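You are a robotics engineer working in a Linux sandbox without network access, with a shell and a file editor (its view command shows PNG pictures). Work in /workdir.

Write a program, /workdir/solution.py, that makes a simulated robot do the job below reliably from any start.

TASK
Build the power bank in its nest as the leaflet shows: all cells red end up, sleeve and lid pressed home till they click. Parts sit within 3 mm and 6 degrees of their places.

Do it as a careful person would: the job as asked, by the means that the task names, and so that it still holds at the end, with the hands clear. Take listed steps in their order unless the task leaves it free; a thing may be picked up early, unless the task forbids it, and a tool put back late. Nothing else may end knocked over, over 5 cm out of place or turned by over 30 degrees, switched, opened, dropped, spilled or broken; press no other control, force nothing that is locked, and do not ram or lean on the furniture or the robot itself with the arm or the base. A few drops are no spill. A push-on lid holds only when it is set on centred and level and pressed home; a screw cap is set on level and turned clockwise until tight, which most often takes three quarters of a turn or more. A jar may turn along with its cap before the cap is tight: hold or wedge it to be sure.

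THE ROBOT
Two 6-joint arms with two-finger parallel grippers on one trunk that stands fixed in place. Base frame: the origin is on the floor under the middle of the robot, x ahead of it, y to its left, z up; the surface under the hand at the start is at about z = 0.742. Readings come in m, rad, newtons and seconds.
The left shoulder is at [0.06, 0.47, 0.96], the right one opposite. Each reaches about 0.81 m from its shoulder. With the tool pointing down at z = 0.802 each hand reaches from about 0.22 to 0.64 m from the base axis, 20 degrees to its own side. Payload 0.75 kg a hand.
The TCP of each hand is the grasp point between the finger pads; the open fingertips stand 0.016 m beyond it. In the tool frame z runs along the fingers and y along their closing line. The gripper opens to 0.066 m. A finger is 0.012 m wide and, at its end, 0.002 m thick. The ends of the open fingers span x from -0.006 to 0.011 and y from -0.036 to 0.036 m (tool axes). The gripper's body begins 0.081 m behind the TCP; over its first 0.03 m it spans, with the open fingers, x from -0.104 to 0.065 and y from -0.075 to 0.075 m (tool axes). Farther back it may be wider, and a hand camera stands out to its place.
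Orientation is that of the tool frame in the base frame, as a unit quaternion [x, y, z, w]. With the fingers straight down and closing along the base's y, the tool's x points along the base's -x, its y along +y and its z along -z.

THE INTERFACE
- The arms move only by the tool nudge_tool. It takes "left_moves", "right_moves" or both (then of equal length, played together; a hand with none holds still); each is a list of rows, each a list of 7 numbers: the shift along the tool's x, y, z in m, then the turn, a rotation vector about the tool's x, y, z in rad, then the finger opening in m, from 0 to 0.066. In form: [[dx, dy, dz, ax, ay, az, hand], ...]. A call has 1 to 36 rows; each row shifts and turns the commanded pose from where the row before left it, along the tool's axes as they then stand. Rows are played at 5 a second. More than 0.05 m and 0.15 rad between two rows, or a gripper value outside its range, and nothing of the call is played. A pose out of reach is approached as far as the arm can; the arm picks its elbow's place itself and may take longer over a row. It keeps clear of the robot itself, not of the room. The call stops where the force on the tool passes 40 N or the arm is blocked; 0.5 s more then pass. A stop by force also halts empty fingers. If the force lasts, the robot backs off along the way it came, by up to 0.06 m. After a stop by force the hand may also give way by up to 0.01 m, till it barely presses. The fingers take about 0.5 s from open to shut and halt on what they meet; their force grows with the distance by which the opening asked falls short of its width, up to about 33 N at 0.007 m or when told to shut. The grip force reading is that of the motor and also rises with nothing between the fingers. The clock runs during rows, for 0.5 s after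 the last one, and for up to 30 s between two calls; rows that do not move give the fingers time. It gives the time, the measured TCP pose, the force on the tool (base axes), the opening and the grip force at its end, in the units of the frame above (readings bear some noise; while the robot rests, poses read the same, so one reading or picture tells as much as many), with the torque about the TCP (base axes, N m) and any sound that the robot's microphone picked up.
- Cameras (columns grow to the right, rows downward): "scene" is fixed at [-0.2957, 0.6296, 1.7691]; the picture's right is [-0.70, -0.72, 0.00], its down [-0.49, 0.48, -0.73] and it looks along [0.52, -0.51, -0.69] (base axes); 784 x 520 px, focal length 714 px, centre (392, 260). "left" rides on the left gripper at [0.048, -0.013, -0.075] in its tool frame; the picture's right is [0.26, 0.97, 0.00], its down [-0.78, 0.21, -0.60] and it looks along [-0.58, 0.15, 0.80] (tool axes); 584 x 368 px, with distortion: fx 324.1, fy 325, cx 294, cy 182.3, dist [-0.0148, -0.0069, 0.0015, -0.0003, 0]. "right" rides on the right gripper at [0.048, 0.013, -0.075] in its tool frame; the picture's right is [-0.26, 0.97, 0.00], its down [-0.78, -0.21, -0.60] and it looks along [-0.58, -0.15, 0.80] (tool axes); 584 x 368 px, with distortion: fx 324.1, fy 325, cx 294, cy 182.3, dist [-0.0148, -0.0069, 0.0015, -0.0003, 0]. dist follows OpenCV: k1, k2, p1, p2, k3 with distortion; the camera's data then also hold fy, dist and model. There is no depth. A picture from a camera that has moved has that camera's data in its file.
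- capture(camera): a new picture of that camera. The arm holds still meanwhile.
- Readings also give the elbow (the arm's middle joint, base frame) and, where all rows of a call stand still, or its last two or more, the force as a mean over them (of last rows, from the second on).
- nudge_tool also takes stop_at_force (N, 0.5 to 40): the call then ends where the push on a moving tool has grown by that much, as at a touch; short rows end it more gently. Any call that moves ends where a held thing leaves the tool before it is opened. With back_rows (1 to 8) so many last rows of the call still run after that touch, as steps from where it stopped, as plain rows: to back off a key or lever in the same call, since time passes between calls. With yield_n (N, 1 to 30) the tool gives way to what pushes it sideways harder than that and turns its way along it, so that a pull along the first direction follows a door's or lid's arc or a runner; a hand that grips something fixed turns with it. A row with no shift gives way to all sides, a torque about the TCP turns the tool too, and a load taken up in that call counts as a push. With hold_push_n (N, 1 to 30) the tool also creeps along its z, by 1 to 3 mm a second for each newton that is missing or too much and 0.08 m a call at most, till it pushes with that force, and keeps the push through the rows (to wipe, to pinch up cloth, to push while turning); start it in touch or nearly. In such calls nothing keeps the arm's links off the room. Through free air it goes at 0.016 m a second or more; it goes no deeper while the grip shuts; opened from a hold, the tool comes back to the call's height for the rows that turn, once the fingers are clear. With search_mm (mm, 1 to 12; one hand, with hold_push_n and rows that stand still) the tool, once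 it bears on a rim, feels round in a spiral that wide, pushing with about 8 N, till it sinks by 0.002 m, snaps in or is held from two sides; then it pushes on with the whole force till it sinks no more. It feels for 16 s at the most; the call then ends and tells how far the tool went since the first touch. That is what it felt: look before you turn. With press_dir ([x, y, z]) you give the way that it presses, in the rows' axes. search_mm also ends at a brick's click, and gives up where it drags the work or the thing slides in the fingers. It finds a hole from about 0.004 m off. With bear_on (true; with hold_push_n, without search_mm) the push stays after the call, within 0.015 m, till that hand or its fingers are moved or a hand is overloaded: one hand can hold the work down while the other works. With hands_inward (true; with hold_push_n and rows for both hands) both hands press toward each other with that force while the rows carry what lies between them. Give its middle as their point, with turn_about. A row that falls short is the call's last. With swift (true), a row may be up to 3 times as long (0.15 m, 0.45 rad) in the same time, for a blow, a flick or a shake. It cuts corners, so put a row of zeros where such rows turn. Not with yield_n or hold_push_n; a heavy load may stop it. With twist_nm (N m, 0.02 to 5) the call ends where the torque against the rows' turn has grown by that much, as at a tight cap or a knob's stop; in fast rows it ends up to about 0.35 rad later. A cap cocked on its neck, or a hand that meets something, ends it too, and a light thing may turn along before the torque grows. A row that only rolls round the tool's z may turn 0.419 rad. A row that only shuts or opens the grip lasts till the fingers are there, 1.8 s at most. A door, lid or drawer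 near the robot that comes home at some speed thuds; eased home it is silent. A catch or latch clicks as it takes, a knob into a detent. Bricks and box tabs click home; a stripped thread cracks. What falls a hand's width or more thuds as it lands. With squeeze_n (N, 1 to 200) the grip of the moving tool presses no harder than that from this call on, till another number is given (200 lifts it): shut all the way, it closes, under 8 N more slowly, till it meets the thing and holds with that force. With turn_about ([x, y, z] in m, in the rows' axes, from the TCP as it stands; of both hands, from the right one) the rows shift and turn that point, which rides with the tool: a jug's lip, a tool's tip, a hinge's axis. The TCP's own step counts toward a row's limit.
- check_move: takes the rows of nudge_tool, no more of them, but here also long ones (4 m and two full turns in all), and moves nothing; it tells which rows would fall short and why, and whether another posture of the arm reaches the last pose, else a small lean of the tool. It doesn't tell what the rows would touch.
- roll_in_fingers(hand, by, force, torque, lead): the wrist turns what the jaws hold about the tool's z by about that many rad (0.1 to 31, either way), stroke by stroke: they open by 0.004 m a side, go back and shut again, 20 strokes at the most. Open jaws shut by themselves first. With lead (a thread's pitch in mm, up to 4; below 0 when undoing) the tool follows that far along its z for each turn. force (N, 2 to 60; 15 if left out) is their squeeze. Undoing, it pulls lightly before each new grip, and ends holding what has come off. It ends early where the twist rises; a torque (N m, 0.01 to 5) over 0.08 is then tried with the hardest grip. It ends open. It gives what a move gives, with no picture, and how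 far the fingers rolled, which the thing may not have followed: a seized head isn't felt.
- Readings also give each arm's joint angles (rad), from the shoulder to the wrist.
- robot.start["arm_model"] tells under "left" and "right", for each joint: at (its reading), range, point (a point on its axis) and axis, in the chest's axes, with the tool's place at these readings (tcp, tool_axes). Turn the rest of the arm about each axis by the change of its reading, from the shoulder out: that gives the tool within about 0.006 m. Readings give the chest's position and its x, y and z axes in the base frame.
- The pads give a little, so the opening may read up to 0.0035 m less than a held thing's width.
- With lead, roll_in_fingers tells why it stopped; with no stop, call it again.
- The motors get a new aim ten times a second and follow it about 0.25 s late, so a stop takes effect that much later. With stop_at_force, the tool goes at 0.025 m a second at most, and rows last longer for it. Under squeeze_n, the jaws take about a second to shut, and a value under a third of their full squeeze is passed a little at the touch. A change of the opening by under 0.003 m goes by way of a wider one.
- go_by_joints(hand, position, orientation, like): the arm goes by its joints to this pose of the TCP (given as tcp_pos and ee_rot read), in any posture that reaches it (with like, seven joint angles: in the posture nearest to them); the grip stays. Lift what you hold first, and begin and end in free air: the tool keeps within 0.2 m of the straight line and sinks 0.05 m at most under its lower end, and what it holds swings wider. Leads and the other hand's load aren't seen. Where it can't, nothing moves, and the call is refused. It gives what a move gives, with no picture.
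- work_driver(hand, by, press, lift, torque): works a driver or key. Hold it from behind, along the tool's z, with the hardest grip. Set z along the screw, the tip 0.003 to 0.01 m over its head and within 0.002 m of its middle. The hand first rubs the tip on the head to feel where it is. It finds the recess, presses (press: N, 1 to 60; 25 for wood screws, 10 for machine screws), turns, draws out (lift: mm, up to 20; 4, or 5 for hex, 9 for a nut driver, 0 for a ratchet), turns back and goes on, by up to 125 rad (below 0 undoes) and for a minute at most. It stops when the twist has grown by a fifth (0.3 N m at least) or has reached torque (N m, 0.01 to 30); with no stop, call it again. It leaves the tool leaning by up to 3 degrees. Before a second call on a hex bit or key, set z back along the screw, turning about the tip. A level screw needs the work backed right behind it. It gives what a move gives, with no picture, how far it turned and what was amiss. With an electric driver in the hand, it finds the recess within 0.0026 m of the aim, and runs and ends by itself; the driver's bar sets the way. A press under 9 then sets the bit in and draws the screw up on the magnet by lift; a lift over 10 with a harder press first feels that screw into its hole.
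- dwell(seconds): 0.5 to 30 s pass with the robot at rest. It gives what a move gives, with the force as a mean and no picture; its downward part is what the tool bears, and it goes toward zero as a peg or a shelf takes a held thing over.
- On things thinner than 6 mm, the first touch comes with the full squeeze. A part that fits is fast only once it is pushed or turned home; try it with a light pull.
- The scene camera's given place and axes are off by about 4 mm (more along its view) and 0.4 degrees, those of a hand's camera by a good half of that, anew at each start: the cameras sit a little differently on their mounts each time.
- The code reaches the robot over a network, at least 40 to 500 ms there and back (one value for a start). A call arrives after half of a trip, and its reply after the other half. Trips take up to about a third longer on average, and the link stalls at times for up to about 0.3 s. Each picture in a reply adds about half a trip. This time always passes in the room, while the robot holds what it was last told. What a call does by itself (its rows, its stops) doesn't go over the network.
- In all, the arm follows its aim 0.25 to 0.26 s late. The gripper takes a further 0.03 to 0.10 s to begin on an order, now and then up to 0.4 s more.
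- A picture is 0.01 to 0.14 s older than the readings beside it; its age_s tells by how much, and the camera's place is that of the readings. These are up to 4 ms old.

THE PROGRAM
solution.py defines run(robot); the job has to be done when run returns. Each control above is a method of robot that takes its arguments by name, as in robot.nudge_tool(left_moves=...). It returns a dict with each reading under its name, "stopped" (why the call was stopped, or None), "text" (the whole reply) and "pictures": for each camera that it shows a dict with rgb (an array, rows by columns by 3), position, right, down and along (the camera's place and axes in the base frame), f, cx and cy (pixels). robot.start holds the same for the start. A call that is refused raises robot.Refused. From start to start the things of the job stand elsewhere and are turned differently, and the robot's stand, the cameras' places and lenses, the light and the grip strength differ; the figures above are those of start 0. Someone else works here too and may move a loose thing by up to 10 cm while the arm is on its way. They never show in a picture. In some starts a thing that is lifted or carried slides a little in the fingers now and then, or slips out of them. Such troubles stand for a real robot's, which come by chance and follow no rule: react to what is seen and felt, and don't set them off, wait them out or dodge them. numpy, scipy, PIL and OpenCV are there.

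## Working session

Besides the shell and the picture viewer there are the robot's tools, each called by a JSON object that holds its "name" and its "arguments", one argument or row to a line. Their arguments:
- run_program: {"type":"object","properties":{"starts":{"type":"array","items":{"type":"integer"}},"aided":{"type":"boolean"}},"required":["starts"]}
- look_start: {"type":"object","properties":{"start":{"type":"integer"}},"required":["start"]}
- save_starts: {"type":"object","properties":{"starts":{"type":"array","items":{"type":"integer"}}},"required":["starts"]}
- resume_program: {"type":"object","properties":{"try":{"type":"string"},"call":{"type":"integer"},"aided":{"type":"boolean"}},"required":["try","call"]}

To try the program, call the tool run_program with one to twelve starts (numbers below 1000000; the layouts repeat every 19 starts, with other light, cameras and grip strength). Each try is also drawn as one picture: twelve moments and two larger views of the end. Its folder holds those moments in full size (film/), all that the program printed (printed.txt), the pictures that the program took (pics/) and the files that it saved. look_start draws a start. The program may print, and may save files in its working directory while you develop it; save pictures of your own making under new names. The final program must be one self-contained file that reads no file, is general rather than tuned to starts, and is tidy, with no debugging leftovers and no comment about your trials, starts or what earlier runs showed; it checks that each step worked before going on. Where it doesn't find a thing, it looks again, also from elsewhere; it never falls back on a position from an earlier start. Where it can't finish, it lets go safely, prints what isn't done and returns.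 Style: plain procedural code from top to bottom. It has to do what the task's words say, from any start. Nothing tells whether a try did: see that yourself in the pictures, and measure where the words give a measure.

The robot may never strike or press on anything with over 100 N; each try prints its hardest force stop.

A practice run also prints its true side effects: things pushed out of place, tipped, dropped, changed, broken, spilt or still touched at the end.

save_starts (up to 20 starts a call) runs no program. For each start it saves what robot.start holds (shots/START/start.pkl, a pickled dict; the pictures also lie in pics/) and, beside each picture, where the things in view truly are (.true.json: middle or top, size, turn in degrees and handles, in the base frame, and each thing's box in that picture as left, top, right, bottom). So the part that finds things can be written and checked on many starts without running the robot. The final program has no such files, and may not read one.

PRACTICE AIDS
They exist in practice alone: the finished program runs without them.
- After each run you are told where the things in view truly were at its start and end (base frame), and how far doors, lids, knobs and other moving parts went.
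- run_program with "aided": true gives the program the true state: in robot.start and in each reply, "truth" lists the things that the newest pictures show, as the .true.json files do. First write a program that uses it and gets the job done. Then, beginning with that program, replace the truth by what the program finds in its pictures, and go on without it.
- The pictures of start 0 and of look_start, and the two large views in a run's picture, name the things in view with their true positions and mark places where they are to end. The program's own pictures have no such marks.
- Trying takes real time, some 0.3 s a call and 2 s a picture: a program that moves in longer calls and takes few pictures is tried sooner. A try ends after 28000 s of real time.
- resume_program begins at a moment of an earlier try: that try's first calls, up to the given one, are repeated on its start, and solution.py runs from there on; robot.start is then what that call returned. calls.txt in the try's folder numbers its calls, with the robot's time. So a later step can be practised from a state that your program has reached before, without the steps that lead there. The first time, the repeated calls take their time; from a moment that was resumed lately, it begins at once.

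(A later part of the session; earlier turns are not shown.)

```bash
cd /workdir; cat src/e_vision.py src/f_belief.py src/g_motion.py src/h_look.py
```

```text
# ----------------------------------------------------------------------------
# Pictures: laying a shape's edges onto the edges that a picture shows.
# ----------------------------------------------------------------------------

GAMMA = 2.2
BEARINGS = 16


def view_of(picture):
    """A picture with its lens. Edges are measured in linear light, where blur does not shift them."""
    light = (((np.arange(256) + 0.5) / 256) ** GAMMA).astype("f4")[picture["rgb"]]
    axes = np.array([picture["right"], picture["down"], picture["along"]]).T
    grey = picture["rgb"].astype("f4").mean(axis=2)
    grain = np.median(np.abs(cv2.Laplacian(cv2.GaussianBlur(grey, (0, 0), 0.6), cv2.CV_32F)))
    return Record(rgb=picture["rgb"], light=cv2.GaussianBlur(light, (0, 0), 0.6), faint=0.8 + 0.5 * grain,
                  stated=pose(picture["position"], Rotation.from_matrix(axes).as_matrix()),
                  focal=np.array([picture["f"], picture.get("fy", picture["f"])]),
                  centre=np.array([picture["cx"], picture["cy"]]) - 0.5,
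                  dist=np.array(picture.get("dist", np.zeros(5)), float), evidence={}, colours={})


def project(view, points):
    p = (points - view.pose[:3, 3]) @ view.pose[:3, :3]
    x, y = np.moveaxis(np.clip(p[..., :2] / np.maximum(p[..., 2:], MM), -2, 2), -1, 0)
    k1, k2, p1, p2, k3 = view.dist
    r = x * x + y * y
    gain = 1 + r * (k1 + r * (k2 + r * k3))
    bent = (x * gain + 2 * p1 * x * y + p2 * (r + 2 * x * x), y * gain + p1 * (r + 2 * y * y) + 2 * p2 * x * y)
    return np.stack(bent, axis=-1) * view.focal + view.centre


def in_picture(view, pixels, border=4):
    height, width = view.rgb.shape[:2]
    return (pixels > border).all(axis=-1) & (pixels < (width - 1 - border, height - 1 - border)).all(axis=-1)


def sample(image, pixels):
    grid = pixels.astype("f4").reshape(len(pixels), -1, 2)
    values = cv2.remap(image, grid, None, cv2.INTER_LINEAR, borderMode=cv2.BORDER_REPLICATE)
    return values.reshape(pixels.shape[:-1] + (-1,))


def pick(image, pixels, *layer):
    """The values of the nearest pixels."""
    u, v = (np.clip(pixels[..., k] + 0.5, 0, image.shape[-1 - k] - 1).astype(int) for k in (0, 1))
    return image[(*layer, v, u)]


def unhidden(view, points, blinds):
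    """Which points lie in the picture and behind none of the blinds: (shape, pose, growth)."""
    eye = view.pose[:3, 3]
    seen = in_picture(view, project(view, points))
    nearer = points + 1.5 * MM * unit(eye - points)
    for form, T, grow in blinds:
        middle = apply(T, form["middle"]) - eye
        rays = nearer - eye
        along = np.clip(rays @ middle / (rays * rays).sum(axis=1), 0, 1)
        near = seen & (np.linalg.norm(rays * along[:, None] - middle, axis=1) < form["radius"] + grow)
        if near.any():
            seen[near] = ~hidden(form, T, eye, nearer[near], grow)
    return seen


def visible_edges(view, form, T, blinds):
    """The shape's edge rows that the camera can see, and their share of all that face it. On a shape
    that stands on edge the light falls differently, so either side of an edge may be the brighter."""
    eye = view.pose[:3, 3]
    rows = edges_seen_from(form, apply(inv(T), eye))
    rows = rows[~hidden(form, T, eye, apply(T, rows[:, :3]))]
    rows[:, 9] *= abs(T[2, 2]) > 0.6
    seen = unhidden(view, apply(T, rows[:, :3]), blinds)
    return rows[seen], seen.sum() / max(len(seen), 1)


def outline(view, rows, T):
    """Edge rows in the picture: pixels, inward normals, and the pixels' motion per step of the pose."""
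    points, axes = apply(T, rows[:, :3]), view.pose[:3, :3]
    p = (points - view.pose[:3, 3]) @ axes
    flow = (axes.T[:2] - (p[:, :2] / p[:, 2:])[:, :, None] * axes[:, 2]) * (view.focal / p[:, 2:])[:, :, None]
    tangent = np.einsum("nij,nj->ni", flow, rows[:, 3:6] @ T[:3, :3].T)
    inward = np.einsum("nij,nj->ni", flow, rows[:, 6:9] @ T[:3, :3].T)
    normal = unit(np.c_[-tangent[:, 1], tangent[:, 0]])
    normal[(normal * inward).sum(axis=1) < 0] *= -1
    motion = np.concatenate([flow, np.cross((points - T[:3, 3])[:, None], flow)], axis=2)
    return project(view, points), normal, motion


def nearest_edges(view, pixels, normal, inside, reach):
    """For each pixel: how far along its normal the best edge lies, and how distinct it is (0 to 1)."""
    s = np.arange(-reach - 1.5, reach + 1.6, 0.5)
    across = pixels[:, None] + s[:, None] * normal[:, None]
    profile = sum(sample(view.light, across + k * normal[:, None, ::-1] * (1, -1)) for k in (-1.2, 0, 1.2)) / 3
    profile *= 255 / GAMMA * profile.mean(axis=(1, 2), keepdims=True) ** (1 / GAMMA - 1)
    slope = profile[:, 2:] - profile[:, :-2]
    strength = np.sqrt((slope * slope).mean(axis=2))
    middle = strength[:, 1:-1]
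    peak = (middle >= strength[:, :-2]) & (middle > strength[:, 2:]) & (middle > view.faint)
    peak &= inside[:, None] * slope[:, 1:-1].mean(axis=2) > -0.3 * middle
    score = peak * middle / (middle + 8) * np.exp(-0.5 * (s[2:-2] / (0.6 * reach)) ** 2)
    i, k = np.arange(len(pixels)), score.argmax(axis=1)
    before, at, after = strength[i, k], strength[i, k + 1], strength[i, k + 2]
    offset = s[k + 2] + np.clip(0.25 * (before - after) / np.minimum(before - 2 * at + after, -1e-6), -0.5, 0.5)
    return offset, (score[i, k] > 0) * (at / (at + 3 * view.faint)) ** 2


def evidence_maps(view, slack):
    """Per bearing, how surely an edge that brightens that way lies within `slack` pixels of each pixel."""
    if not view.evidence:
        smooth = cv2.GaussianBlur(view.rgb.astype("f4"), (0, 0), 0.8)
        gx, gy = (cv2.Sobel(smooth, cv2.CV_32F, *d, scale=1 / 8) for d in ((1, 0), (0, 1)))
        xx, yy, xy = (cv2.transform(g, np.full((1, 3), 1 / 3)) for g in (gx * gx, gy * gy, gx * gy))
        strength, angle = np.sqrt(xx + yy), 0.5 * np.arctan2(2 * xy, xx - yy)
        c, s = np.cos(angle), np.sin(angle)
        here = np.indices(angle.shape, dtype="f4")
        beside = [cv2.remap(strength, here[1] + k * c, here[0] + k * s, cv2.INTER_LINEAR) for k in (1, -1)]
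        ridge = (strength >= np.maximum(*beside)) * strength ** 2 / (strength ** 2 + (2.5 * view.faint) ** 2)
        brightens = (gx.mean(axis=2) * c + gy.mean(axis=2) * s) / (strength + 1e-6)
        maps = []
        for a in np.arange(BEARINGS) * 2 * np.pi / BEARINGS:
            agree = c * float(np.cos(a)) + s * float(np.sin(a))
            maps.append(ridge * np.clip(8 * np.abs(agree) - 6.7, 0, 1) * (agree * brightens > -0.3))
        view.evidence[0] = (np.array(maps) * 255).astype("u1")
    if slack not in view.evidence:
        disc = cv2.getStructuringElement(cv2.MORPH_ELLIPSE, (2 * slack + 1, 2 * slack + 1))
        maps = np.array([cv2.GaussianBlur(cv2.dilate(m, disc), (0, 0), 0.6 * slack) for m in view.evidence[0]])
        maps[:, (0, -1)] = maps[:, :, (0, -1)] = 0
        view.evidence[slack] = np.r_[maps, np.maximum(maps, np.roll(maps, BEARINGS // 2, axis=0))]
    return view.evidence[slack]


def likely_poses(view, rows, T, spread, count):
    """Scores a grid of poses within the covariance `spread` of T; gives the best as (score, pose)."""
    rows = some_of(rows, 90)
    pixels, normal, motion = outline(view, rows, T)
    root = np.linalg.cholesky(spread + 1e-12 * np.eye(6))
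    across = np.einsum("ni,nij->nj", normal, motion) @ root
    _, sway, ways = np.linalg.svd(across / np.sqrt(len(rows)), full_matrices=False)
    pitch = 1.2
    while np.prod(2 * np.round(2.6 * sway / pitch) + 1) > 12000:
        pitch *= 1.15
    axes = [np.arange(-n, n + 1) * pitch / max(s, 1e-9) for s, n in zip(sway, np.round(2.6 * sway / pitch))]
    grid = np.stack(np.meshgrid(*axes), axis=-1).reshape(-1, len(axes))
    grid = grid[(grid * grid).sum(axis=1) < 3.3 ** 2]
    steps = grid @ ways @ root.T
    maps = evidence_maps(view, int(min(round(pitch), 5)))
    bearing = np.arctan2(normal[:, 1], normal[:, 0]) + np.pi * (rows[:, 9] == DARKER)
    layer = np.round(bearing * BEARINGS / (2 * np.pi)).astype(int) % BEARINGS + BEARINGS * (rows[:, 9] == EITHER)
    evidence = pick(maps, pixels + np.tensordot(steps, motion, (1, 2)), layer)
    score = evidence @ rows[:, 10] / (255 * rows[:, 10].sum()) - 0.004 * (grid * grid).sum(axis=1)
    best = []
    while len(best) < count and score.max() > 0:
        k = score.argmax()
        best.append((score[k], moved(T, steps[k])))
        score[np.linalg.norm((grid - grid[k]) * sway, axis=1) < 2.1 * pitch] = 0
    return best


def refine(view, form, start, T, spread, blinds, reaches=(3.5, 2.5, 2.0, 1.5)):
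    """Fits a shape from `start`, held near T by the covariance `spread`; None if too little of it shows.

    The answer gives the pose, the share of the visible edges that the picture bears out (support), how
    many more it bears out than not (evidence), and its knowledge of the pose as a matrix and a gradient."""
    hold, fitted = np.linalg.inv(spread + 1e-12 * np.eye(6)), start
    for i, reach in enumerate(reaches):
        if i % 2 == 0:
            rows, shown = visible_edges(view, form, fitted, blinds)
        if len(rows) < 12:
            return None
        pixels, normal, motion = outline(view, rows, fitted)
        offset, distinct = nearest_edges(view, pixels, normal, rows[:, 9], reach)
        J, step = np.einsum("ni,nij->nj", normal, motion), np.zeros(6)
        for scale in (reach, reach / 2, reach / 3):
            weight = distinct * rows[:, 10] / (1 + ((offset - J @ step) / scale) ** 2) ** 2
            weight /= 0.25 ** 2 + 0.04 ** 2 * weight.sum()
            knowledge = J.T @ (J * weight[:, None])
            step = np.linalg.solve(knowledge + hold, J.T @ (weight * offset) + hold @ step_between(fitted, T))
        fitted, miss = moved(fitted, step), offset - J @ step
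    borne = np.minimum(distinct / 0.2, 1) / (1 + (miss / 0.7) ** 4)
    away = step_between(T, fitted)
    return Record(pose=fitted, support=borne @ rows[:, 10] / rows[:, 10].sum(), shown=shown,
                  evidence=(2 * borne - 1) @ rows[:, 10], knowledge=knowledge,
                  gradient=J.T @ (weight * miss), surprise=np.sqrt(away @ hold @ away))


def locate(view, form, T, spread, blinds, tries=3):
    """The best fit of a shape that is expected at T with the covariance `spread`, or None."""
    rows, _ = visible_edges(view, form, T, blinds)
    if len(rows) < 12:
        return None
    _, normal, motion = outline(view, rows, T)
    J = np.einsum("ni,nij->nj", normal, motion)
    starts = [T]
    if np.einsum("ni,ij,nj->", J, spread, J) / len(J) > 1.2 ** 2:
        starts += [start for _, start in likely_poses(view, rows, T, spread, tries)]
    fits = [refine(view, form, start, T, spread, blinds) for start in starts]
    return max(filter(None, fits), key=lambda fit: fit.support - 0.004 * fit.surprise ** 2, default=None)
# ----------------------------------------------------------------------------
# Belief. One Kalman filter holds the errors of both arms and of all things.
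# Each arm has 24 of them: joint zeros, camera mount, base, and a small wobble
# of the tool that fades as the arm moves on. Each thing has six.
# ----------------------------------------------------------------------------

def spread_of(shift, angle):
    """A pose covariance from standard deviations in millimetres and degrees."""
    return np.diag(np.r_[np.broadcast_to(shift, 3) * MM, np.broadcast_to(angle, 3) * DEG] ** 2)


def free_axes(thing, T, shift, tilt, yaw):
    """A covariance for a thing at T that leaves out any turn about a round thing's own axis."""
    spread = spread_of(shift, (tilt, tilt, yaw))
    if thing.folds == ROUND:
        across = np.eye(3) - np.outer(T[:3, 2], T[:3, 2])
        spread[3:, 3:] = across @ spread[3:, 3:] @ across
    return spread


WOBBLE = spread_of(0.2, 0.08)
ARM_SPREAD = block_diag(np.eye(6) * (2 * DEG) ** 2, spread_of(3, 0.3), spread_of(2.5, 0.3), WOBBLE)


def carried_to(origin, point):
    """Turns a step about `origin` into the same step about `point`."""
    X = np.eye(6)
    X[:3, 3:] = np.cross(np.eye(3), point - origin).T
    return X


def tool_pose(arm, joints=None):
    """Where the tool truly is at these motor angles; at the present ones if none are given."""
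    return moved(arm.base @ tool_at(arm.hand, (arm.joints if joints is None else joints) + arm.zeros), arm.wobble)


def motor_angles(arm, T):
    """The motor angles that truly put the tool at T; takes one pose or a stack of them."""
    wobbled = np.array(T)
    wobbled[..., :3, 3] -= arm.wobble[:3]
    wobbled[..., :3, :3] = turn(-arm.wobble[3:]) @ wobbled[..., :3, :3]
    return joints_for(arm.hand, inv(arm.base) @ wobbled) - arm.zeros


def pose_of(thing):
    """A thing's pose in the base frame. While it is held, its own record is in the tool frame."""
    return tool_pose(thing.holder) @ thing.pose if thing.holder else thing.pose


def tool_errors(job, arm, point):
    """How the filter's errors move a point that rides on the tool."""
    tool, J = jacobian(arm.hand, arm.joints + arm.zeros)
    rows = np.zeros((6, len(job.spread)))
    X = carried_to(tool[:3, 3], point)
    rows[:, arm.slot:arm.slot + 24] = np.c_[X @ J, np.zeros((6, 6)), carried_to(SHOULDER[arm.hand], point), X]
    return rows


def errors_in_view(job, arm, thing):
    """How the filter's errors move a thing against this arm's camera."""
    point, tool = pose_of(thing)[:3, 3], tool_pose(arm)
    rows = -tool_errors(job, arm, point)
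    rows[:, arm.slot + 6:arm.slot + 12] = -carried_to((tool @ arm.mount)[:3, 3], point) @ np.kron(np.eye(2), tool[:3, :3])
    if thing.holder:
        rows += tool_errors(job, thing.holder, point)
    if thing.slot is not None:
        axes = tool_pose(thing.holder)[:3, :3] if thing.holder else np.eye(3)
        rows[:, thing.slot:thing.slot + 6] = np.kron(np.eye(2), axes)
    return rows


def believe(job, thing, T, spread, holder=None):
    """Starts a thing's estimate anew."""
    own = slice(thing.slot, thing.slot + 6)
    thing.pose, thing.holder = T, holder
    job.spread[own, :] = job.spread[:, own] = 0
    job.spread[own, own] = spread


def believe_on(job, thing, base, offset, spread):
    """Starts a thing's estimate at an offset from another thing, whose errors it then shares."""
    believe(job, thing, base.pose @ offset, spread)
    own, other = slice(thing.slot, thing.slot + 6), slice(base.slot, base.slot + 6)
    X = carried_to(base.pose[:3, 3], thing.pose[:3, 3])
    job.spread[own, :] += X @ job.spread[other, :]
    job.spread[:, own] += job.spread[:, other] @ X.T


def doubt(job, thing, spread):
    """Allows for a thing having been shifted a little."""
    job.spread[thing.slot:thing.slot + 6, thing.slot:thing.slot + 6] += spread


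def set_joints(job, arm, joints):
    keep = np.exp(-size(joints - arm.joints) / 0.5)
    own = slice(arm.slot + 18, arm.slot + 24)
    arm.joints, arm.wobble = joints, arm.wobble * keep
    job.spread[own, :] *= keep
    job.spread[:, own] *= keep
    job.spread[own, own] += (1 - keep * keep) * WOBBLE


def correct(job, errors):
    for arm in job.arms.values():
        zeros, mount, base, wobble = errors[arm.slot:arm.slot + 24].reshape(4, 6)
        shoulder = pose(SHOULDER[arm.hand])
        arm.zeros, arm.mount, arm.wobble = arm.zeros + zeros, moved(arm.mount, mount), arm.wobble + wobble
        arm.base = moved(shoulder, base) @ inv(shoulder) @ arm.base
    for thing in job.things:
        if thing.pose is not None:
            thing.pose = moved(thing.pose, errors[thing.slot:thing.slot + 6])


def absorb(job, view, thing, fit):
    """Takes a fit into the filter. A second pass and some added doubt make up for large corrections."""
    seen = inv(view.pose) @ fit.pose
    rows = errors_in_view(job, view.arm, thing)
    gain = job.spread @ rows.T @ np.linalg.inv(np.eye(6) + fit.knowledge @ rows @ job.spread @ rows.T)
    total = np.zeros(len(job.spread))
    for _ in range(2):
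        miss = step_between(pose_of(thing), view.pose @ seen) + rows @ total
        errors = gain @ (fit.knowledge @ miss + fit.gradient) - total
        correct(job, errors)
        total += errors
        view.pose = tool_pose(view.arm) @ view.arm.mount
    job.spread -= gain @ fit.knowledge @ rows @ job.spread
    job.spread = (job.spread + job.spread.T) / 2 + np.diag((0.04 * total) ** 2)
# ----------------------------------------------------------------------------
# Motion. The command (`aim`) is kept as motor angles. Friction and weight make
# each joint trail it by an amount that depends on the way the joint last moved.
# ----------------------------------------------------------------------------

class Trouble(Exception):
    """A step did not work out and has to be looked at and tried again."""


def wrist_reach(arm, joints):
    return size((chain(arm.hand, joints)[2][3] - SHOULDER[arm.hand])[:2])


def play_of(arm, joints):
    """How far the command leads each joint while that moves backward, and forward."""
    raising = -75 * wrist_reach(arm, joints)
    return np.array([[-2.5, raising, -13, -2.5, -4, -2.5], [2.5, -6, 2, 2.5, 3, 2.5]]) * 1e-3


def take_reading(job, reply):
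    for arm in job.arms.values():
        set_joints(job, arm, joints_read(reply, arm.hand))
        arm.gap = reply[arm.hand + "_opening"]
    job.reply = reply
    job.clicks += any(sound in str(reply.get("heard")) for sound in ("snap", "click"))


def slack_aim(arm):
    return arm.joints + play_of(arm, arm.joints).mean(axis=0)


def lose_aim(arm, why):
    """After a stop, or a move that fell short, the command is no longer known exactly."""
    arm.aim, arm.aim_known = slack_aim(arm), False
    raise Trouble(f"the {arm.hand} arm did not get there ({why})")


def send(job, arm, rows, **options):
    rows = [[float(x) for x in row] + [float(arm.opening)] for row in rows]
    for first in range(0, len(rows), 36):
        take_reading(job, job.robot.nudge_tool(**{arm.hand + "_moves": rows[first:first + 36]}, **options))
        if job.reply["stopped"] or "out of reach" in job.reply["text"]:
            lose_aim(arm, job.reply["stopped"] or "out of reach")


def play(job, arm, aims, stride=35 * MM, rest=0, **options):
    """Moves the command through the given motor angles, at most `stride` a row."""
    rows = []
    for aim in aims:
        for n in itertools.count(1):
            poses = [tool_at(arm.hand, q) for q in np.linspace(arm.aim, aim, n + 1)]
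            steps = [step_between(np.eye(4), inv(A) @ B) for A, B in itertools.pairwise(poses)]
            if all(size(step[:3]) < stride and size(step[3:]) < 0.145 for step in steps):
                break
        rows, arm.aim = rows + steps, aim
    send(job, arm, rows + [np.zeros(6)] * rest, **options)


def regain_aim(job, arm):
    """Makes the command known again, by naming the pose in which the arm stands."""
    aim = slack_aim(arm)
    T = tool_at(arm.hand, aim)
    with contextlib.suppress(job.robot.Refused):
        take_reading(job, job.robot.go_by_joints(hand=arm.hand, position=T[:3, 3].tolist(),
                                                 orientation=Rotation.from_matrix(T[:3, :3]).as_quat().tolist()))
        arm.aim, arm.aim_known = aim, True


def follow(job, arm, path, **options):
    """Takes the joints through the waypoints, with the command leading each by its play."""
    aims, lead = [], arm.aim - arm.joints
    for before, joints in itertools.pairwise([arm.joints, *path]):
        if np.isnan(joints).any():
            raise Trouble("the place is out of reach")
        backward, forward = play_of(arm, joints)
        lead = np.select([joints > before + 0.002, joints < before - 0.002], [forward, backward], lead)
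        aims.append(joints + lead)
    play(job, arm, aims, **options)
    if path and np.abs(arm.joints - path[-1]).max() > 0.06:
        lose_aim(arm, "it stands off its aim")


def shift_aim(job, arm, shift, stride=12 * MM, **options):
    """Shifts the command without turning it, which is the steadiest way for the arm to move."""
    aim = joints_for(arm.hand, moved(tool_at(arm.hand, arm.aim), shift))
    if np.isnan(aim).any():
        raise Trouble("the place is out of reach")
    n = int(size(shift) / stride) + 1
    row = np.r_[shift @ tool_at(arm.hand, arm.aim)[:3, :3] / n, 0, 0, 0]
    arm.aim = aim
    send(job, arm, [row] * n, **options)


def steer(job, arm, miss, sink, free=False):
    """One small step down and against a level miss. It takes up the waist's play at once, and it adds
    nothing where the command already strains. In `free` air only friction holds, so it may strain more."""
    axes, start = about_z(arm.joints[0]), tool_pose(arm)[:3, 3]
    gain, strain = 1.3 if free and arm.sticks else 0.65, 2.2 if free else 1
    outward, across, _ = gain * np.clip(np.r_[miss[:2], 0] @ axes, -3 * MM, 3 * MM)
    lead, (backward, forward) = arm.aim - arm.joints, play_of(arm, arm.joints)
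    reach = wrist_reach(arm, arm.joints)
    if abs(across) > 0.25 * MM:
        across += np.sign(across) * max(0.7 * forward[0] - np.sign(across) * lead[0], 0) * reach
    across = np.clip(across, min((-0.008 * strain - lead[0]) * reach, 0), max((0.008 * strain - lead[0]) * reach, 0))
    if lead[2] < backward[2] - 0.01 * strain if outward > 0 else lead[2] > forward[2] + 0.012 * strain:
        outward = 0
    shift_aim(job, arm, axes @ (outward, across, -sink))
    arm.sticks = abs((tool_pose(arm)[:2, 3] - start[:2]) @ unit(miss[:2])) < 0.15 * size(miss[:2])


def bearing(arm):
    """How far the tool stands above where it would hang in free air: about 0.6 N a millimetre."""
    above = tool_at(arm.hand, arm.joints)[2, 3] - tool_at(arm.hand, arm.aim)[2, 3]
    return above - 3.5 * MM + 0.013 * wrist_reach(arm, arm.joints)


def slacken(job, arm):
    """Takes the strain out of the command, so that the arm does not spring aside when it is freed."""
    play(job, arm, [slack_aim(arm)], stride=8 * MM)


def set_opening(job, arm, opening, **options):
    arm.opening = float(np.clip(opening, 0, WIDE_OPEN))
    send(job, arm, [np.zeros(6)], **options)
# ----------------------------------------------------------------------------
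# Looking: every picture keeps the things in it, and the arm's errors, up to date.
# ----------------------------------------------------------------------------

def known(job):
    return [thing for thing in job.things if thing.pose is not None]


def middle_of(thing):
    return apply(pose_of(thing), thing.form["middle"])


def blinds_for(job, view, thing=None):
    """What may hide a thing in this view: the fingers and all other things."""
    jaws = (view.jaws, view.pose @ inv(view.arm.mount), MM)
    return [jaws] + [(other.form, pose_of(other), 0.3 * MM) for other in known(job) if other is not thing]


def take_view(job, arm):
    view = view_of(job.robot.capture(camera=arm.hand)["pictures"][arm.hand])
    set_joints(job, arm, joints_near(arm.hand, arm.joints, view.stated @ inv(arm.stated_mount), 1e-4))
    view.arm, view.joints, view.pose, view.fits = arm, arm.joints, tool_pose(arm) @ arm.mount, {}
    view.jaws = jaws_shape(round(arm.gap / MM))
    return view


def track(job, view, thing, blinds):
    """Fits a thing where it is expected. A fit that counts goes into the filter."""
    rows = errors_in_view(job, view.arm, thing)
    spread = 2 * rows @ job.spread @ rows.T + spread_of(0.3, 0.2)
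    fit = locate(view, thing.form, pose_of(thing), spread, blinds)
    if fit:
        vague = np.trace(spread[:3, :3]) > (12 * MM) ** 2
        fit.counts = fit.support > (thing.good if vague else thing.fair) and fit.shown > (0.6 if vague else 0.15)
        if fit.counts:
            absorb(job, view, thing, fit)
    return fit


def look(job, arm, things):
    view = take_view(job, arm)
    for thing in things:
        if thing.pose is not None:
            view.fits[thing.name] = track(job, view, thing, blinds_for(job, view, thing))
    return view


def confirmed(view, thing):
    fit = view.fits.get(thing.name)
    return bool(fit) and fit.counts
```

```bash
cd /workdir; cat src/i_room.py src/j_plan.py
```

```text
# ----------------------------------------------------------------------------
# Room: how near the hand comes to things, and paths that keep clear of them.
# ----------------------------------------------------------------------------

CRUISE = TABLE + 120 * MM


def cloud_of(things):
    return np.vstack([np.zeros((0, 3))] + [apply(thing.pose, thing.cloud) for thing in things if not thing.holder])


def load_of(job, arm):
    return next((thing for thing in job.things if thing.holder is arm), None)


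def on_its_side(thing):
    """Whether the jaws close along a thing's z instead of its y, because it has come to stand on a long side."""
    return thing.folds < ROUND and abs(thing.pose[1, 2] if thing.holder else thing.pose[2, 1]) > 0.7


def width_of(thing):
    return thing.height if on_its_side(thing) else thing.width


def bodies_at(job, arm, tool, opening):
    """The shapes that move with the tool, each with its pose."""
    load = load_of(job, arm)
    gap = width_of(load) if load else opening
    return [(HAND, tool), (jaws_shape(round(gap / MM)), tool)] + ([(load.form, tool @ load.pose)] if load else [])


def lowest_of(bodies):
    return min(apply(T, form["corners"])[:, 2].min() for form, T in bodies)


@lru_cache(64)
def hand_outline(gap):
    """Points along the edges of the hand and its fingers."""
    edges = [corners[[a, b]] for corners in HAND["solids"] + jaws_shape(gap)["solids"]
             for face in ConvexHull(corners).simplices for a, b in itertools.combinations(face, 2)]
    points = np.vstack([np.linspace(a, b, int(size(b - a) / (8 * MM)) + 2) for a, b in edges])
    return points[np.unique(np.floor(points / (5 * MM)), axis=0, return_index=True)[1]]


def room_to_fixtures(arm, joints, opening):
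    """The hand's room to the wall behind the leaflet and to the robot's own deck. The controller
    keeps off the deck by its readings, with a margin, so the pose as it is read counts as well."""
    points = hand_outline(round(opening / MM))
    true, read = apply(tool_pose(arm, joints), points), apply(tool_at(arm.hand, joints), points)
    return min(arm.fence - true[:, 0].max(), distance_to(DECK, np.eye(4), true) + 4 * MM,
               distance_to(DECK, np.eye(4), read) - 2 * MM)


def room_at(job, arm, joints, cloud):
    bodies = bodies_at(job, arm, tool_pose(arm, joints), arm.opening)
    return min(lowest_of(bodies) - TABLE, room_to_fixtures(arm, joints, arm.opening),
               *(distance_to(form, T, cloud) for form, T in bodies))


def room_along(job, arm, start, end, cloud):
    steps = int(np.abs(end - start) @ (30, 30, 25, 10, 10, 6)) + 2
    return min(room_at(job, arm, joints, cloud) for joints in np.linspace(start, end, steps)[1:])


def ways_out(job, arm, joints):
    """Postures near these joints with the hand at cruising height or above, more and more drawn in."""
    postures = []
    for drawn_in, extra in ((0, 0), (0.3, 0.02), (0, 0.07), (0.7, 0.06), (1.2, 0.1)):
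        q = np.clip(joints + drawn_in * np.array([0, -0.6, 1, 0, -0.3, 0]), LOWEST + 0.1, HIGHEST - 0.1)
        q[4] = max(q[4], min(joints[4], 0.25))
        while q[1] > -1 and lowest_of(bodies_at(job, arm, tool_pose(arm, q), arm.opening)) < CRUISE + extra:
            q[1] -= 0.03
        postures.append(q)
    return postures


def path_to(job, arm, end):
    """Waypoints to the motor angles `end`: the first path with ample room, or else the roomiest."""
    start, cloud = arm.joints, cloud_of(known(job))
    enough = min(20 * MM, 0.8 * room_at(job, arm, start, cloud), 0.8 * room_at(job, arm, end, cloud))
    if np.abs(end - start).max() < 0.25 and room_along(job, arm, start, end, cloud) >= enough:
        return [end]
    outs = [(q, room_along(job, arm, start, q, cloud)) for q in ways_out(job, arm, start)]
    ins = [(q, room_along(job, arm, q, end, cloud)) for q in ways_out(job, arm, end)]
    best, most = None, -np.inf
    for i, k in sorted(itertools.product(range(len(outs)), repeat=2), key=sum):
        room = min(outs[i][1], ins[k][1])
        if room > most:
            room = min(room, room_along(job, arm, outs[i][0], ins[k][0], cloud) - 5 * MM)
        if room > most:
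            best, most = [outs[i][0], ins[k][0], end], room
        if most >= enough:
            break
    if most < min(0, enough):
        raise Trouble("there is no free path")
    return best


def park_joints(arm):
    side = 1 if arm.hand == "left" else -1
    return np.array([-0.1 * side, -0.55, 2.25, 0, 1.3, 0])


def move_to(job, arm, joints):
    if np.isnan(joints).any():
        raise Trouble("the place is out of reach")
    if not arm.aim_known:
        regain_aim(job, arm)
    follow(job, arm, path_to(job, arm, joints), rest=1)


def park(job, arm):
    if size(arm.joints - park_joints(arm)) > 0.2:
        move_to(job, arm, park_joints(arm))


def travel(job, arm, tool):
    """Takes the tool to a pose in free air, with the other arm out of the way."""
    for other in job.arms.values():
        if other is not arm:
            park(job, other)
    move_to(job, arm, motor_angles(arm, tool))


def rise(job, arm, height):
    """Straight up, as far as the arm's reach allows."""
    tool = tool_pose(arm)
    path = motor_angles(arm, np.array([raised(tool, h) for h in np.linspace(0, height, 5)[1:]]))
    follow(job, arm, [joints for joints in path if joints[2] > ELBOW_CRANK + 0.1], stride=12 * MM, rest=1)


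def get_clear(job, arm):
    """Straight up till the hand and its load have room on all sides."""
    for _ in range(5):
        if room_at(job, arm, arm.joints, cloud_of(known(job))) > 8 * MM:
            break
        rise(job, arm, 25 * MM)
# ----------------------------------------------------------------------------
# Planning: which hand, which grip, and whether the thing has to be set down on
# the way so that it can be gripped anew or by the other hand.
# ----------------------------------------------------------------------------

HOVER = 45 * MM
RELAY_COST = 9


def site(base, offset, entry=0.0, lift=0.0, cost=0.0):
    """A place for a thing: an offset from another thing, or a pose if `base` is None. The thing
    first meets something at `entry` above the place, and it is let go at `lift` above it."""
    return Record(base=base, offset=offset, entry=entry, lift=lift, cost=cost)


def pose_at(place):
    return place.base.pose @ place.offset if place.base else place.offset


def spins_of(thing):
    return np.array([level((0, 0, 0), k * 2 * np.pi / thing.folds) for k in range(thing.folds)])


def is_lying(thing):
    """Whether a thing is not upright; for a held one, whether it was picked up so."""
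    return thing.lay if thing.holder else tilt_of(thing.pose) > 0.5


def cell_grips(thing):
    """The camera sees a cell swing in the fingers only if it does not look along it."""
    for (rank, height), tilt, flip in itertools.product(enumerate(thing.tips), range(0, 181, 10), (0, np.pi)):
        R = about_y(np.pi - tilt * DEG) @ about_z(flip)
        grip = pose(UP * (height + 4 * MM) - R @ (TIP - 4 * MM * UP), R)
        yield grip, 0.5 * rank + 2 * max(1 - abs(apply(grip, (48 * MM, 0, -75 * MM))[0]) / (25 * MM), 0)


def upright_grips(thing):
    offsets = (0,) if thing.folds == ROUND else range(-24, 25, 8)
    for (rank, height), tilt, flip, x in itertools.product(enumerate(thing.tips), range(-44, 45, 4), (0, np.pi), offsets):
        R = about_y(np.pi - tilt * DEG) @ about_z(flip)
        tip = (x * MM, 0, height + TIP_HALF_WIDTH * abs(np.sin(tilt * DEG)))
        yield pose(tip - R @ TIP, R), 1.5 * rank + (x / 13) ** 2


def righting_grips(thing):
    """Grips from all round, for a part that has fallen over."""
    closing = turn((np.pi / 2 * on_its_side(thing), 0, 0))
    for quarter, along, tilt, flip in itertools.product(range(4), (-0.6, 0, 0.6), range(-60, 61, 10), (0, np.pi)):
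        face = pose(UP * thing.height / 2, closing @ about_y(quarter * np.pi / 2))
        length, _, depth = np.abs((2 * thing.form["high"][0], thing.width, thing.height) @ face[:3, :3])
        R = about_y(np.pi - tilt * DEG) @ about_z(flip)
        sunk = min(0.6 * depth + 2 * MM, 12 * MM) - 0.6 * TIP_HALF_WIDTH * abs(np.sin(tilt * DEG))
        if length > 20 * MM or not along:
            yield face @ pose((along * length / 2, 0, depth / 2 - sunk) - R @ TIP, R), 2 * along ** 2


def grips_of(thing):
    """Tool poses in the thing's frame, and their costs."""
    grips = cell_grips if thing.kind == "cell" else righting_grips if is_lying(thing) else upright_grips
    return [np.array(column, float) for column in zip(*grips(thing))]


def posture_cost(arm, tools):
    """How awkward each tool pose is for the arm; infinite where it cannot be held above the table."""
    q = motor_angles(arm, tools)
    bend = np.maximum(q[..., 2] + arm.zeros[2] - ELBOW_CRANK, 0.01)
    tilt = np.arccos(np.clip(-tools[..., 2, 2], -1, 1))
    cost = (tilt / (45 * DEG)) ** 2 + (0.7 / bend) ** 2 + (0.35 / np.maximum(q[..., 4], 0.01)) ** 2
    lowest = (tools[..., 2, :3] @ HAND["corners"].T).min(axis=-1) + tools[..., 2, 3]
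    fine = (q > LOWEST + 0.1).all(axis=-1) & (q < HIGHEST - 0.1).all(axis=-1) & (bend > 0.25) & (q[..., 4] > 0.2)
    return np.where(fine & (lowest > TABLE + 17 * MM), cost, np.inf)


def opening_for(thing, margin):
    return min(width_of(thing) + 2 * margin, WIDE_OPEN)


def crowding(arm, thing, T, tool, opening, cloud):
    """The cost of the hand's nearness to other things while it handles `thing` at T."""
    jaws = jaws_shape(round(opening / MM))
    room = room_to_fixtures(arm, motor_angles(arm, tool), opening)
    if room < 0.8 * MM or lowest_of([(jaws, tool)]) < TABLE - 2 * MM:
        return np.inf
    room = min(room, room_to_fixtures(arm, motor_angles(arm, raised(tool, 20 * MM)), WIDE_OPEN),
               distance_to(HAND, tool, np.r_[cloud, apply(T, thing.cloud)]) - 3 * MM, distance_to(jaws, tool, cloud))
    return (3 * MM / room) ** 1.5 if room > 0.8 * MM else np.inf


def plan(job, thing, goals, spots, obstacles, roll):
    """The next leg of the cheapest way to one of the goals, or None if there is none.

    Costs are tabled by place, grip (with its hand) and spin. Nearness to other things is
    worked out only for the entries that the cheapest way would use. After setbacks the
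    grips' costs are shuffled, so that the same failure is not repeated. With `roll` the
    first grip leans sideways by that much, away from the robot."""
    grips, grip_costs = grips_of(thing)
    arms = [arm for arm in job.arms.values() for _ in grips]
    grips, grip_costs = np.r_[grips, grips], np.r_[grip_costs, grip_costs]
    grip_costs += job.dice.uniform(0, 3 * max(job.setbacks - 1, 0), len(grips))
    if thing.holder:
        arms, grips, grip_costs = arms + [thing.holder], np.r_[grips, [inv(thing.pose)]], np.r_[grip_costs, 0]
    spins, cloud = spins_of(thing), cloud_of(other for other in obstacles if other is not thing)
    pivot = pose(UP * thing.tips[0])
    lean = pivot @ pose(R=turn((-roll * np.sign(pose_of(thing)[0, 1]), 0, 0))) @ inv(pivot)
    places = [site(None, pose_of(thing) @ lean)] + goals + spots
    poses = np.array([raised(pose_at(place), place.lift) for place in places])
    table = np.empty((len(places), len(grips), len(spins)))
    for arm in job.arms.values():
        own = np.array([other is arm for other in arms])
        for i, place in enumerate(places):
            tools = poses[i] @ spins @ grips[own, None]
            above = posture_cost(arm, raised(tools, place.entry - place.lift + HOVER))
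            table[i, own] = (posture_cost(arm, tools) + 0.2 * above) * (2 if place.base else 1) + place.cost
    if thing.holder:
        table[0] = np.inf
        table[0, -1] = 0
    checked, best, first_spot = {(0, len(grips) - 1, 0)} if thing.holder else set(), table.min(axis=2), 1 + len(goals)
    while True:
        stops = [best[1:first_spot]]
        for _ in range(2 if spots else 0):
            onward = (best[first_spot:] + grip_costs + np.min(stops[-1], axis=0)).min(axis=1) + RELAY_COST
            stops.append(np.r_[best[1:first_spot], best[first_spot:] + onward[:, None]])
        way, total, i = [], None, 0
        for costs in stops[::-1]:
            by_grip = best[i] + grip_costs + costs.min(axis=0)
            g = by_grip.argmin()
            total = total or by_grip[g]
            way += [(i, g, table[i, g].argmin())]
            i = 1 + costs[:, g].argmin()
            way += [(i, g, table[i, g].argmin())]
            if i < first_spot:
                break
        if not np.isfinite(total):
            return None
        if checked.issuperset(way):
            (_, g, before), (i, _, after) = way[:2]
            return Record(arm=arms[g], grip=lean @ spins[before] @ grips[g], place=places[i], spin=spins[after],
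                          tool=poses[i] @ spins[after] @ grips[g], final=i < first_spot,
                          cost=total + RELAY_COST * roll / (4 * DEG))
        for i, g, s in set(way) - checked:
            checked.add((i, g, s))
            opening = opening_for(thing, 2 * MM if 0 < i < first_spot else 4 * MM)
            table[i, g, s] += crowding(arms[g], thing, poses[i], poses[i] @ spins[s] @ grips[g], opening, cloud)
            best[i, g] = table[i, g].min()
```

```bash
cd /workdir; cat src/l_find.py
```

```text
# ----------------------------------------------------------------------------
# Finding things: rough poses from colours and outlines, then a fit of the shape.
# ----------------------------------------------------------------------------

WORK_AREA = np.array([(0.16, -0.66), (0.8, 0.58)])
LYING = resting(KINDS["cell"].form, about_y(np.pi / 2))
UNSEEN = 0.4
GRAZING = 0.3
COLOURS = {  # lowest and highest hue, saturation and value; black's value is told in that of the fingers
    "red": ((-20, 0.12, 0.2), (17, 1, 9)),
    "orange": ((12, 0.3, 0.45), (44, 1, 9)),
    "yellow": ((36, 0.25, 0.35), (66, 1, 9)),
    "green": ((120, 0.15, 0.08), (172, 1, 9)),
    "teal": ((168, 0.4, 0.04), (203, 1, 9)),
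    "mat": ((198, 0.3, 0.12), (220, 0.85, 9)),
    "blue": ((214, 0.2, 0.3), (245, 1, 9)),
    "ground": ((-30, 0.25, 0.12), (330, 1, 9)),
    "dark": ((-30, 0, 0), (330, 0.28, 0.65)),
    "black": ((-30, 0, 0), (330, 0.25, 2.3)),
    "grey": ((-30, 0, 0.1), (330, 0.28, 9)),
    "pale": ((-30, 0, 0.4), (330, 0.28, 9)),
}


def ground(pitch):
    xs, ys = (np.arange(low, high, pitch) for low, high in WORK_AREA.T)
    return np.array(np.meshgrid(xs, ys, TABLE, indexing="ij"))[..., 0].transpose(1, 2, 0)


PITCH = 10 * MM
GROUND = ground(PITCH)


def within_bounds(job, points):
    """Whether points lie between the table's edge, which runs just before the mat, and the wall, and not
    at the next workplace."""
    x, y, edge = points[..., 0], points[..., 1], GROUND[np.argmax(job.mat.sum(axis=1) > 15), 0, 0] - 0.03
    return (x > edge) & (x < job.arms["left"].fence - 0.02) & (np.abs(y - job.named["leaflet"].pose[1, 3]) < 0.6)


def finger_tint(view):
    """The camera's colour cast, read off the black fingers."""
    pixels = project(view, apply(tool_pose(view.arm), cloud_on(view.jaws)))
    colours = sample(view.rgb, pixels[None, in_picture(view, pixels)])[0] + 1.0
    return np.median(colours / colours.mean(axis=1, keepdims=True), axis=0).astype("f4")


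def colour_map(view, colour):
    """1 where the picture has this colour, 0 where it has not, and UNSEEN on the fingers and the border."""
    if colour not in view.colours:
        hsv = cv2.cvtColor(cv2.GaussianBlur(view.rgb, (0, 0), 0.6) / (255 * view.arm.tint), cv2.COLOR_RGB2HSV)
        hsv[..., 0] = (hsv[..., 0] + 30) % 360 - 30
        fingers = np.zeros(hsv.shape[:2], "u1")
        for corners in view.jaws["solids"]:
            pixels = project(view, apply(view.pose @ inv(view.arm.mount), corners[corners[:, 2] > -60 * MM]))
            cv2.fillConvexPoly(fingers, cv2.convexHull(pixels.astype("i4")), 1)
        if colour == "black":
            hsv[..., 2] /= np.median(hsv[fingers > 0, 2])
        shares = np.where(fingers, UNSEEN, cv2.inRange(hsv, *np.array(COLOURS[colour], float)) / 255).astype("f4")
        shares[(0, -1), :] = shares[:, (0, -1)] = UNSEEN
        view.colours[colour] = shares
    return view.colours[colour]


def share_of(view, colour, points):
    """For each row of points, the share that has this colour."""
    return pick(colour_map(view, colour), project(view, points)).mean(axis=-1)


def in_range(view, thing, points):
    return np.linalg.norm(points - view.pose[:3, 3], axis=-1) < 0.45 + 2 * thing.form["radius"]


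def laid_out(spots, points):
    """The points, turned and shifted for each of the spots (x, y, yaw)."""
    flat = (points[:, 0] + 1j * points[:, 1]) * np.exp(1j * spots[:, 2:]) + spots[:, :1] + 1j * spots[:, 1:2]
    return np.stack([flat.real, flat.imag, np.broadcast_to(points[:, 2], flat.shape)], axis=-1)


def spots_round(spots, steps):
    return (spots[:, None] + np.array(list(itertools.product((-1, 0, 1), repeat=3))) * steps).reshape(-1, 3)


def colour_of(thing):
    return "black" if thing.fallen and thing.colour == "dark" else thing.colour


def colour_score(view, thing, stance, spots):
    """The share of a thing that has its colour. A fallen one also has to stand out from what is round
    it, and must not be seen edge on, where any straight line would pass for it."""
    middle = thing.form["middle"]
    body = middle + 0.75 * (some_of(thing.cloud, 14) - middle)
    score = share_of(view, colour_of(thing), laid_out(spots, apply(stance, body)))
    if thing.fallen and thing.folds < ROUND:
        around = rim(0, 0, 2 * thing.form["high"][0] / MM + 24, thing.width / MM + 24, 12, thing.height / MM / 2)
        around = laid_out(spots, apply(stance, some_of(around[0][1][:, :3], 12)))
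        score *= np.minimum(2.5 * (1 - share_of(view, colour_of(thing), around)), 1)
        origins, tips = np.moveaxis(laid_out(spots, apply(stance, np.array([middle, middle + UP]))), 1, 0)
        score *= np.abs((unit(view.pose[:3, 3] - origins) * (tips - origins)).sum(axis=1)) > GRAZING
    for colour, points in thing.marks if stance[2, 2] > 0.5 else ():
        score *= np.minimum(2 * share_of(view, colour, laid_out(spots, apply(stance, points))), 1)
    return score


def outline_score(view, thing, stance, spots, slack):
    """How well the picture bears out the edges that show from above; for a fallen thing, from the camera's side."""
    toward = view.pose[:2, 3] - spots[:, :2]
    quarters = np.round((np.arctan2(toward[:, 1], toward[:, 0]) - spots[:, 2]) / (np.pi / 2)) % 4 * thing.fallen
    scores = np.zeros(len(spots))
    for quarter in np.unique(quarters):
        eye, own = apply(inv(stance), about_z(quarter * np.pi / 2) @ (0.5 * thing.fallen, 0, 2)), quarters == quarter
        rows = edges_seen_from(thing.form, eye)
        rows = some_of(rows[~hidden(thing.form, np.eye(4), eye, rows[:, :3])], 48)
        pixels = project(view, laid_out(spots[own], apply(stance, rows[:, :3])))
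        tangents = project(view, laid_out(spots[own], apply(stance, rows[:, :3] + MM * rows[:, 3:6]))) - pixels
        layer = np.round(np.arctan2(tangents[..., 0], -tangents[..., 1]) * BEARINGS / (2 * np.pi)).astype(int)
        evidence = pick(evidence_maps(view, slack), pixels, BEARINGS + layer % BEARINGS)
        scores[own] = evidence @ rows[:, 10] / (255 * rows[:, 10].sum())
    return scores


def best_apart(spots, scores, apart, count):
    """The best of the spots, no two of which are nearer to each other than `apart` on all axes."""
    best, scores = [], scores.copy()
    while len(best) < count and scores.max(initial=0) > 0:
        best.append(scores.argmax())
        away = spots - spots[best[-1]]
        scores[(np.abs(np.c_[away[:, :2], wrap(away[:, 2])]) < apart).all(axis=1)] = 0
    return best


def rough_poses(job, view, thing, stance, blinds, count):
    """Where things of this kind may stand in the picture, the likeliest first."""
    pitch = max(4 * MM, thing.form["radius"] / 10)
    turns = 2 * np.pi / (thing.folds if abs(stance[2, 2]) > 0.99 else 1 if thing.fallen else 2)
    steps = np.array([pitch, pitch, min(turns, max(pitch / thing.form["radius"] * 2, 10 * DEG))])
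    middles = ground(pitch).reshape(-1, 3) * (1, 1, 0) + apply(stance, thing.form["middle"])
    near = pick(cv2.dilate(colour_map(view, colour_of(thing)), np.ones((7, 7))), project(view, middles)) > 0.5
    if thing.fallen:
        near &= within_bounds(job, middles)
    middles = middles[near & in_range(view, thing, middles)]
    middles = middles[unhidden(view, middles, blinds)]
    yaws = np.arange(0, turns - 0.01, steps[2])
    spots = some_of(np.c_[np.repeat(middles[:, :2], len(yaws), axis=0), np.tile(yaws, len(middles))], 30000)
    for slack, keep in ((4, 60), (3, 30), (2, count)):
        scores = colour_score(view, thing, stance, spots)
        order = np.argsort(-scores)[:min(np.sum(scores > 0.45), 6000)]
        spots, scores = spots[order], scores[order] * outline_score(view, thing, stance, spots[order], slack)
        best = best_apart(spots, scores, (2.5 * pitch, 2.5 * pitch, 0.5), keep)
        found, steps = [(scores[k], level((*spots[k, :2], 0), spots[k, 2]) @ stance) for k in best], steps / 2
        spots = spots_round(spots[best], steps)
    return found


def end_over_end(T):
    return T @ pose(UP * 65 * MM, about_y(np.pi))


def red_end_seen(view, T, blinds):
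    """Whether the top of a cell at T is its red end; None if the picture shows neither end well."""
    for is_top, end in ((True, T), (False, end_over_end(T))):
        points = apply(end, ring(0, 0, 12, 64.5)[0][1][:, :3])
        facing = unit(view.pose[:3, 3] - points.mean(axis=0)) @ end[:3, 2]
        points = points[unhidden(view, points, blinds)]
        if facing > 0.38 and len(points) >= 6:
            red, green = (share_of(view, colour, points) for colour in ("red", "green"))
            return is_top if red > 0.3 else not is_top if green > 0.8 and red == 0 else None
    return None


def lies_flat(thing, T):
    """Whether a thing at T lies on the mat with one of its faces."""
    return np.abs(T[2, :3]).max() > np.cos(2 * DEG) and abs(lowest_of([(thing.form, T)]) - MAT) < MM


def at_rest(thing, T, shift, yaw):
    """What is known of a thing found at T: it rests on something, and one that is not upright may lean."""
    if thing.fallen:
        height, tilt = (1, 0.7) if lies_flat(thing, T) else (7, 8)
    else:
        height, tilt = (4, 4) if tilt_of(T) > 0.5 else (thing.foot[1] / MM, 0.5)
    return free_axes(thing, T, (shift, shift, height), tilt, yaw)


def keep_above_mat(job, thing):
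    """Tells the filter that a thing's lowest corner is not below the mat."""
    for _ in range(3):
        corner = min(apply(thing.pose, thing.form["corners"]), key=lambda point: point[2])
        if corner[2] < MAT - MM:
            row = np.zeros(len(job.spread))
            row[thing.slot:thing.slot + 6] = carried_to(thing.pose[:3, 3], corner)[2]
            doubt(job, thing, spread_of((0, 0, (MAT - corner[2]) / MM), 0))
            gain = job.spread @ row / (row @ job.spread @ row + (0.5 * MM) ** 2)
            correct(job, gain * (MAT - corner[2]))
            job.spread -= np.outer(gain, row @ job.spread)


def stances_of(job, thing):
    """The poses over the ground in which to look for a thing, in groups that are tried one after the
    other. A thing that fell may lie any way up, lean on something, or lie on top of something."""
    if not thing.fallen:
        return [[raised(stance, TABLE + thing.foot[0])] for stance in [np.eye(4)] + [LYING] * (thing.kind == "cell")]
    tops = [apply(other.pose, UP * other.height)[2] - MAT for other in job.things if other.built]
    floors = np.unique(np.round(np.r_[0, 1, np.array(tops) / (12 * MM)])) * 12 * MM + MAT
    eighths = range(-7 if thing.folds == 1 else 0, 9)
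    turns = [(0, k) for k in eighths] + [(k, 0) for k in eighths if k % 8 and thing.folds < ROUND]
    return [[raised(resting(thing.form, turn(np.array([x, y, 0]) * np.pi / 8)), floor)
             for x, y in turns for floor in (floors if (x + y) % 4 == 0 else floors[:1])]]


def first_fit(job, view, thing, T, blinds):
    """Fits a thing near a rough pose, whose distance is less sure than its direction."""
    thing.pose = T
    rows = errors_in_view(job, view.arm, thing)[:, :48]
    ray = unit(middle_of(thing) - view.pose[:3, 3])
    across = (np.eye(3) - np.outer(ray, ray)) @ carried_to(T[:3, 3], middle_of(thing))[:3]
    thing.pose = None
    spread = rows @ job.spread[:48, :48] @ rows.T + at_rest(thing, T, 60, 6) + spread_of(0.1, 0.1)
    spread = np.linalg.inv(np.linalg.inv(spread) + across.T @ across / (2 * MM + thing.form["radius"] / 30) ** 2)
    return locate(view, thing.form, T, spread, blinds)


def overlaps(job, thing, T):
    """Whether a thing at T would stand where another one is. One that fell may be in or on a built one."""
    middle = thing.form["middle"]
    core = apply(T, middle + 0.6 * (some_of(thing.cloud, 60) - middle))
    for other in known(job):
        local = apply(inv(pose_of(other)), core)
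        inside = ((local > other.form["low"]) & (local < other.form["high"])).all(axis=1)
        holds = (other.kind, thing.kind) in (("stand", "cell"), ("nest", "cell"))
        if inside.mean() > 0.4 and not holds and not (thing.fallen and other.built and other.colour != thing.colour):
            return True
    return False


def floats(job, thing, T):
    """Whether a thing at T would hang in the air."""
    return (lowest_of([(thing.form, T)]) > TABLE + 25 * MM
            and distance_to(thing.form, T, cloud_of(known(job))) > 10 * MM)


def ways_up(thing, T):
    """T, and for a fallen thing also T turned over in each way that keeps its outline."""
    if not thing.fallen or thing.kind == "cell":
        return [T]
    middle = pose(UP * thing.height / 2)
    poses = [T @ middle @ pose(R=turn(np.pi * axis)) @ inv(middle) for axis in np.eye(3)[:3 if thing.folds == 1 else 1]]
    return [T] + [raised(P, lowest_of([(thing.form, T)]) - lowest_of([(thing.form, P)])) for P in poses]


def proposals(job, view, thing):
    """Good fits of a thing in this picture, each with its rough pose; those that fall a little short are
    kept as hints. Of a fallen thing's fits only the best one is given, and rather a flat one."""
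    blinds, fits = blinds_for(job, view), []
    for stances in stances_of(job, thing):
        rough = [(score + 0.1 * thing.fallen * lies_flat(thing, T), T)
                 for stance in stances for score, T in rough_poses(job, view, thing, stance, blinds, 4)
                 if score > 0.3 and not (thing.fallen and (floats(job, thing, T) or overlaps(job, thing, T)))]
        for score, T in [(score, P) for score, T in sorted(rough, key=lambda option: -option[0])[:14] for P in ways_up(thing, T)]:
            good, whole = thing.good, 0.85 if thing.kind == "stand" else 0.6
            if thing.kind == "cell" and tilt_of(T) > 0.5:
                good, whole, T = 0.75, 0.9, end_over_end(T) if red_end_seen(view, T, blinds) == False else T
            elif thing.fallen:
                good = max(good, 0.77 * (tilt_of(T) > 0.5)) - 0.1 * lies_flat(thing, T)
            fit = first_fit(job, view, thing, T, blinds)
            if not fit or overlaps(job, thing, fit.pose):
                continue
            if thing.fallen and colour_score(view, thing, fit.pose, np.zeros((1, 3))) < 0.65:
                continue
            promise = fit.support - good + 0.15 * min(fit.shown - whole, 0)
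            if fit.support > good and fit.shown > whole:
                fits.append((fit, T, thing))
            elif promise > (-0.05 if thing.kind == "stand" else -0.12) and fit.shown > 0.4:
                job.hints.append(Record(thing=thing, pose=fit.pose, promise=promise + score / 2))
        if fits:
            break
    fits.sort(key=lambda proposal: -proposal[0].evidence - 15 * lies_flat(thing, proposal[1]))
    return fits[:1] if thing.fallen else fits


def discover(job, view):
    """Looks in a picture for all things whose place is not known. Where two would fit, the better fit wins."""
    while True:
        missing = {thing.kind: thing for thing in job.things if thing.pose is None and thing.kind in KINDS}
        found = [proposal for thing in missing.values() for proposal in proposals(job, view, thing)]
        if not found:
            return
        fit, T, thing = max(found, key=lambda proposal: proposal[0].support)
        believe(job, thing, T, at_rest(thing, T, 60, 30))
        absorb(job, view, thing, fit)
        thing.sightings, thing.ends_seen = [], int(thing.kind != "cell")
        note_sighting(job, view, thing)


def note_sighting(job, view, thing):
    """For a cell, each picture that shows one of its ends votes on which way round it is."""
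    thing.sightings.append(unit(middle_of(thing) - view.pose[:3, 3]))
    thing.misses = 0
    right_way = red_end_seen(view, thing.pose, blinds_for(job, view, thing)) if thing.kind == "cell" else None
    thing.ends_seen += {True: 1, False: -1, None: 0}[right_way]
    if thing.ends_seen < 0:
        turn_ends(job, thing)
    if thing.fallen:
        keep_above_mat(job, thing)


def turn_ends(job, cell):
    believe(job, cell, end_over_end(cell.pose), free_axes(cell, cell.pose, 3, 4, 4))
    cell.ends_seen = 1


def find_leaflet(job, views):
    """The leaflet stands where its margins look pale in all pictures, and the table shows round its foot."""
    def agreement(spots, gap):
        def on_face(x, z):
            return x * MM, (z * 96 / 265 - 96) * MM, z * MM + TABLE

        along, heights = np.linspace(-190, 190, 12), np.linspace(10, 70, 4)
        inside = [on_face(x, gap) for x in along] + [on_face(k * (210 - gap), z) for k in SIDES for z in heights]
        outside = [(x * MM, (-96 - gap) * MM, TABLE) for x in along]
        outside += [on_face(k * (210 + gap), z) for k in SIDES for z in heights]
        inside, outside = laid_out(spots, np.array(inside)), laid_out(spots, np.array(outside))
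        return sum(share_of(view, "pale", inside) + share_of(view, "ground", outside) for view in views)

    for view in views:
        view.pose = tool_pose(view.arm, view.joints) @ view.arm.mount
    steps = np.array([24 * MM, 24 * MM, 8 * DEG])
    spots = np.array([(x, y, yaw) for x, y, _ in ground(steps[0]).reshape(-1, 3) if x > 0.4
                      for yaw in np.arange(-138 * DEG, -41 * DEG, steps[2])])
    for gap in (18, 10, 5, 3):
        best, steps = spots[np.argsort(-agreement(spots, gap))[:12]], steps / 2
        spots = spots_round(best, steps)
    return level((*best[0, :2], TABLE - 2 * MM), best[0, 2])
```

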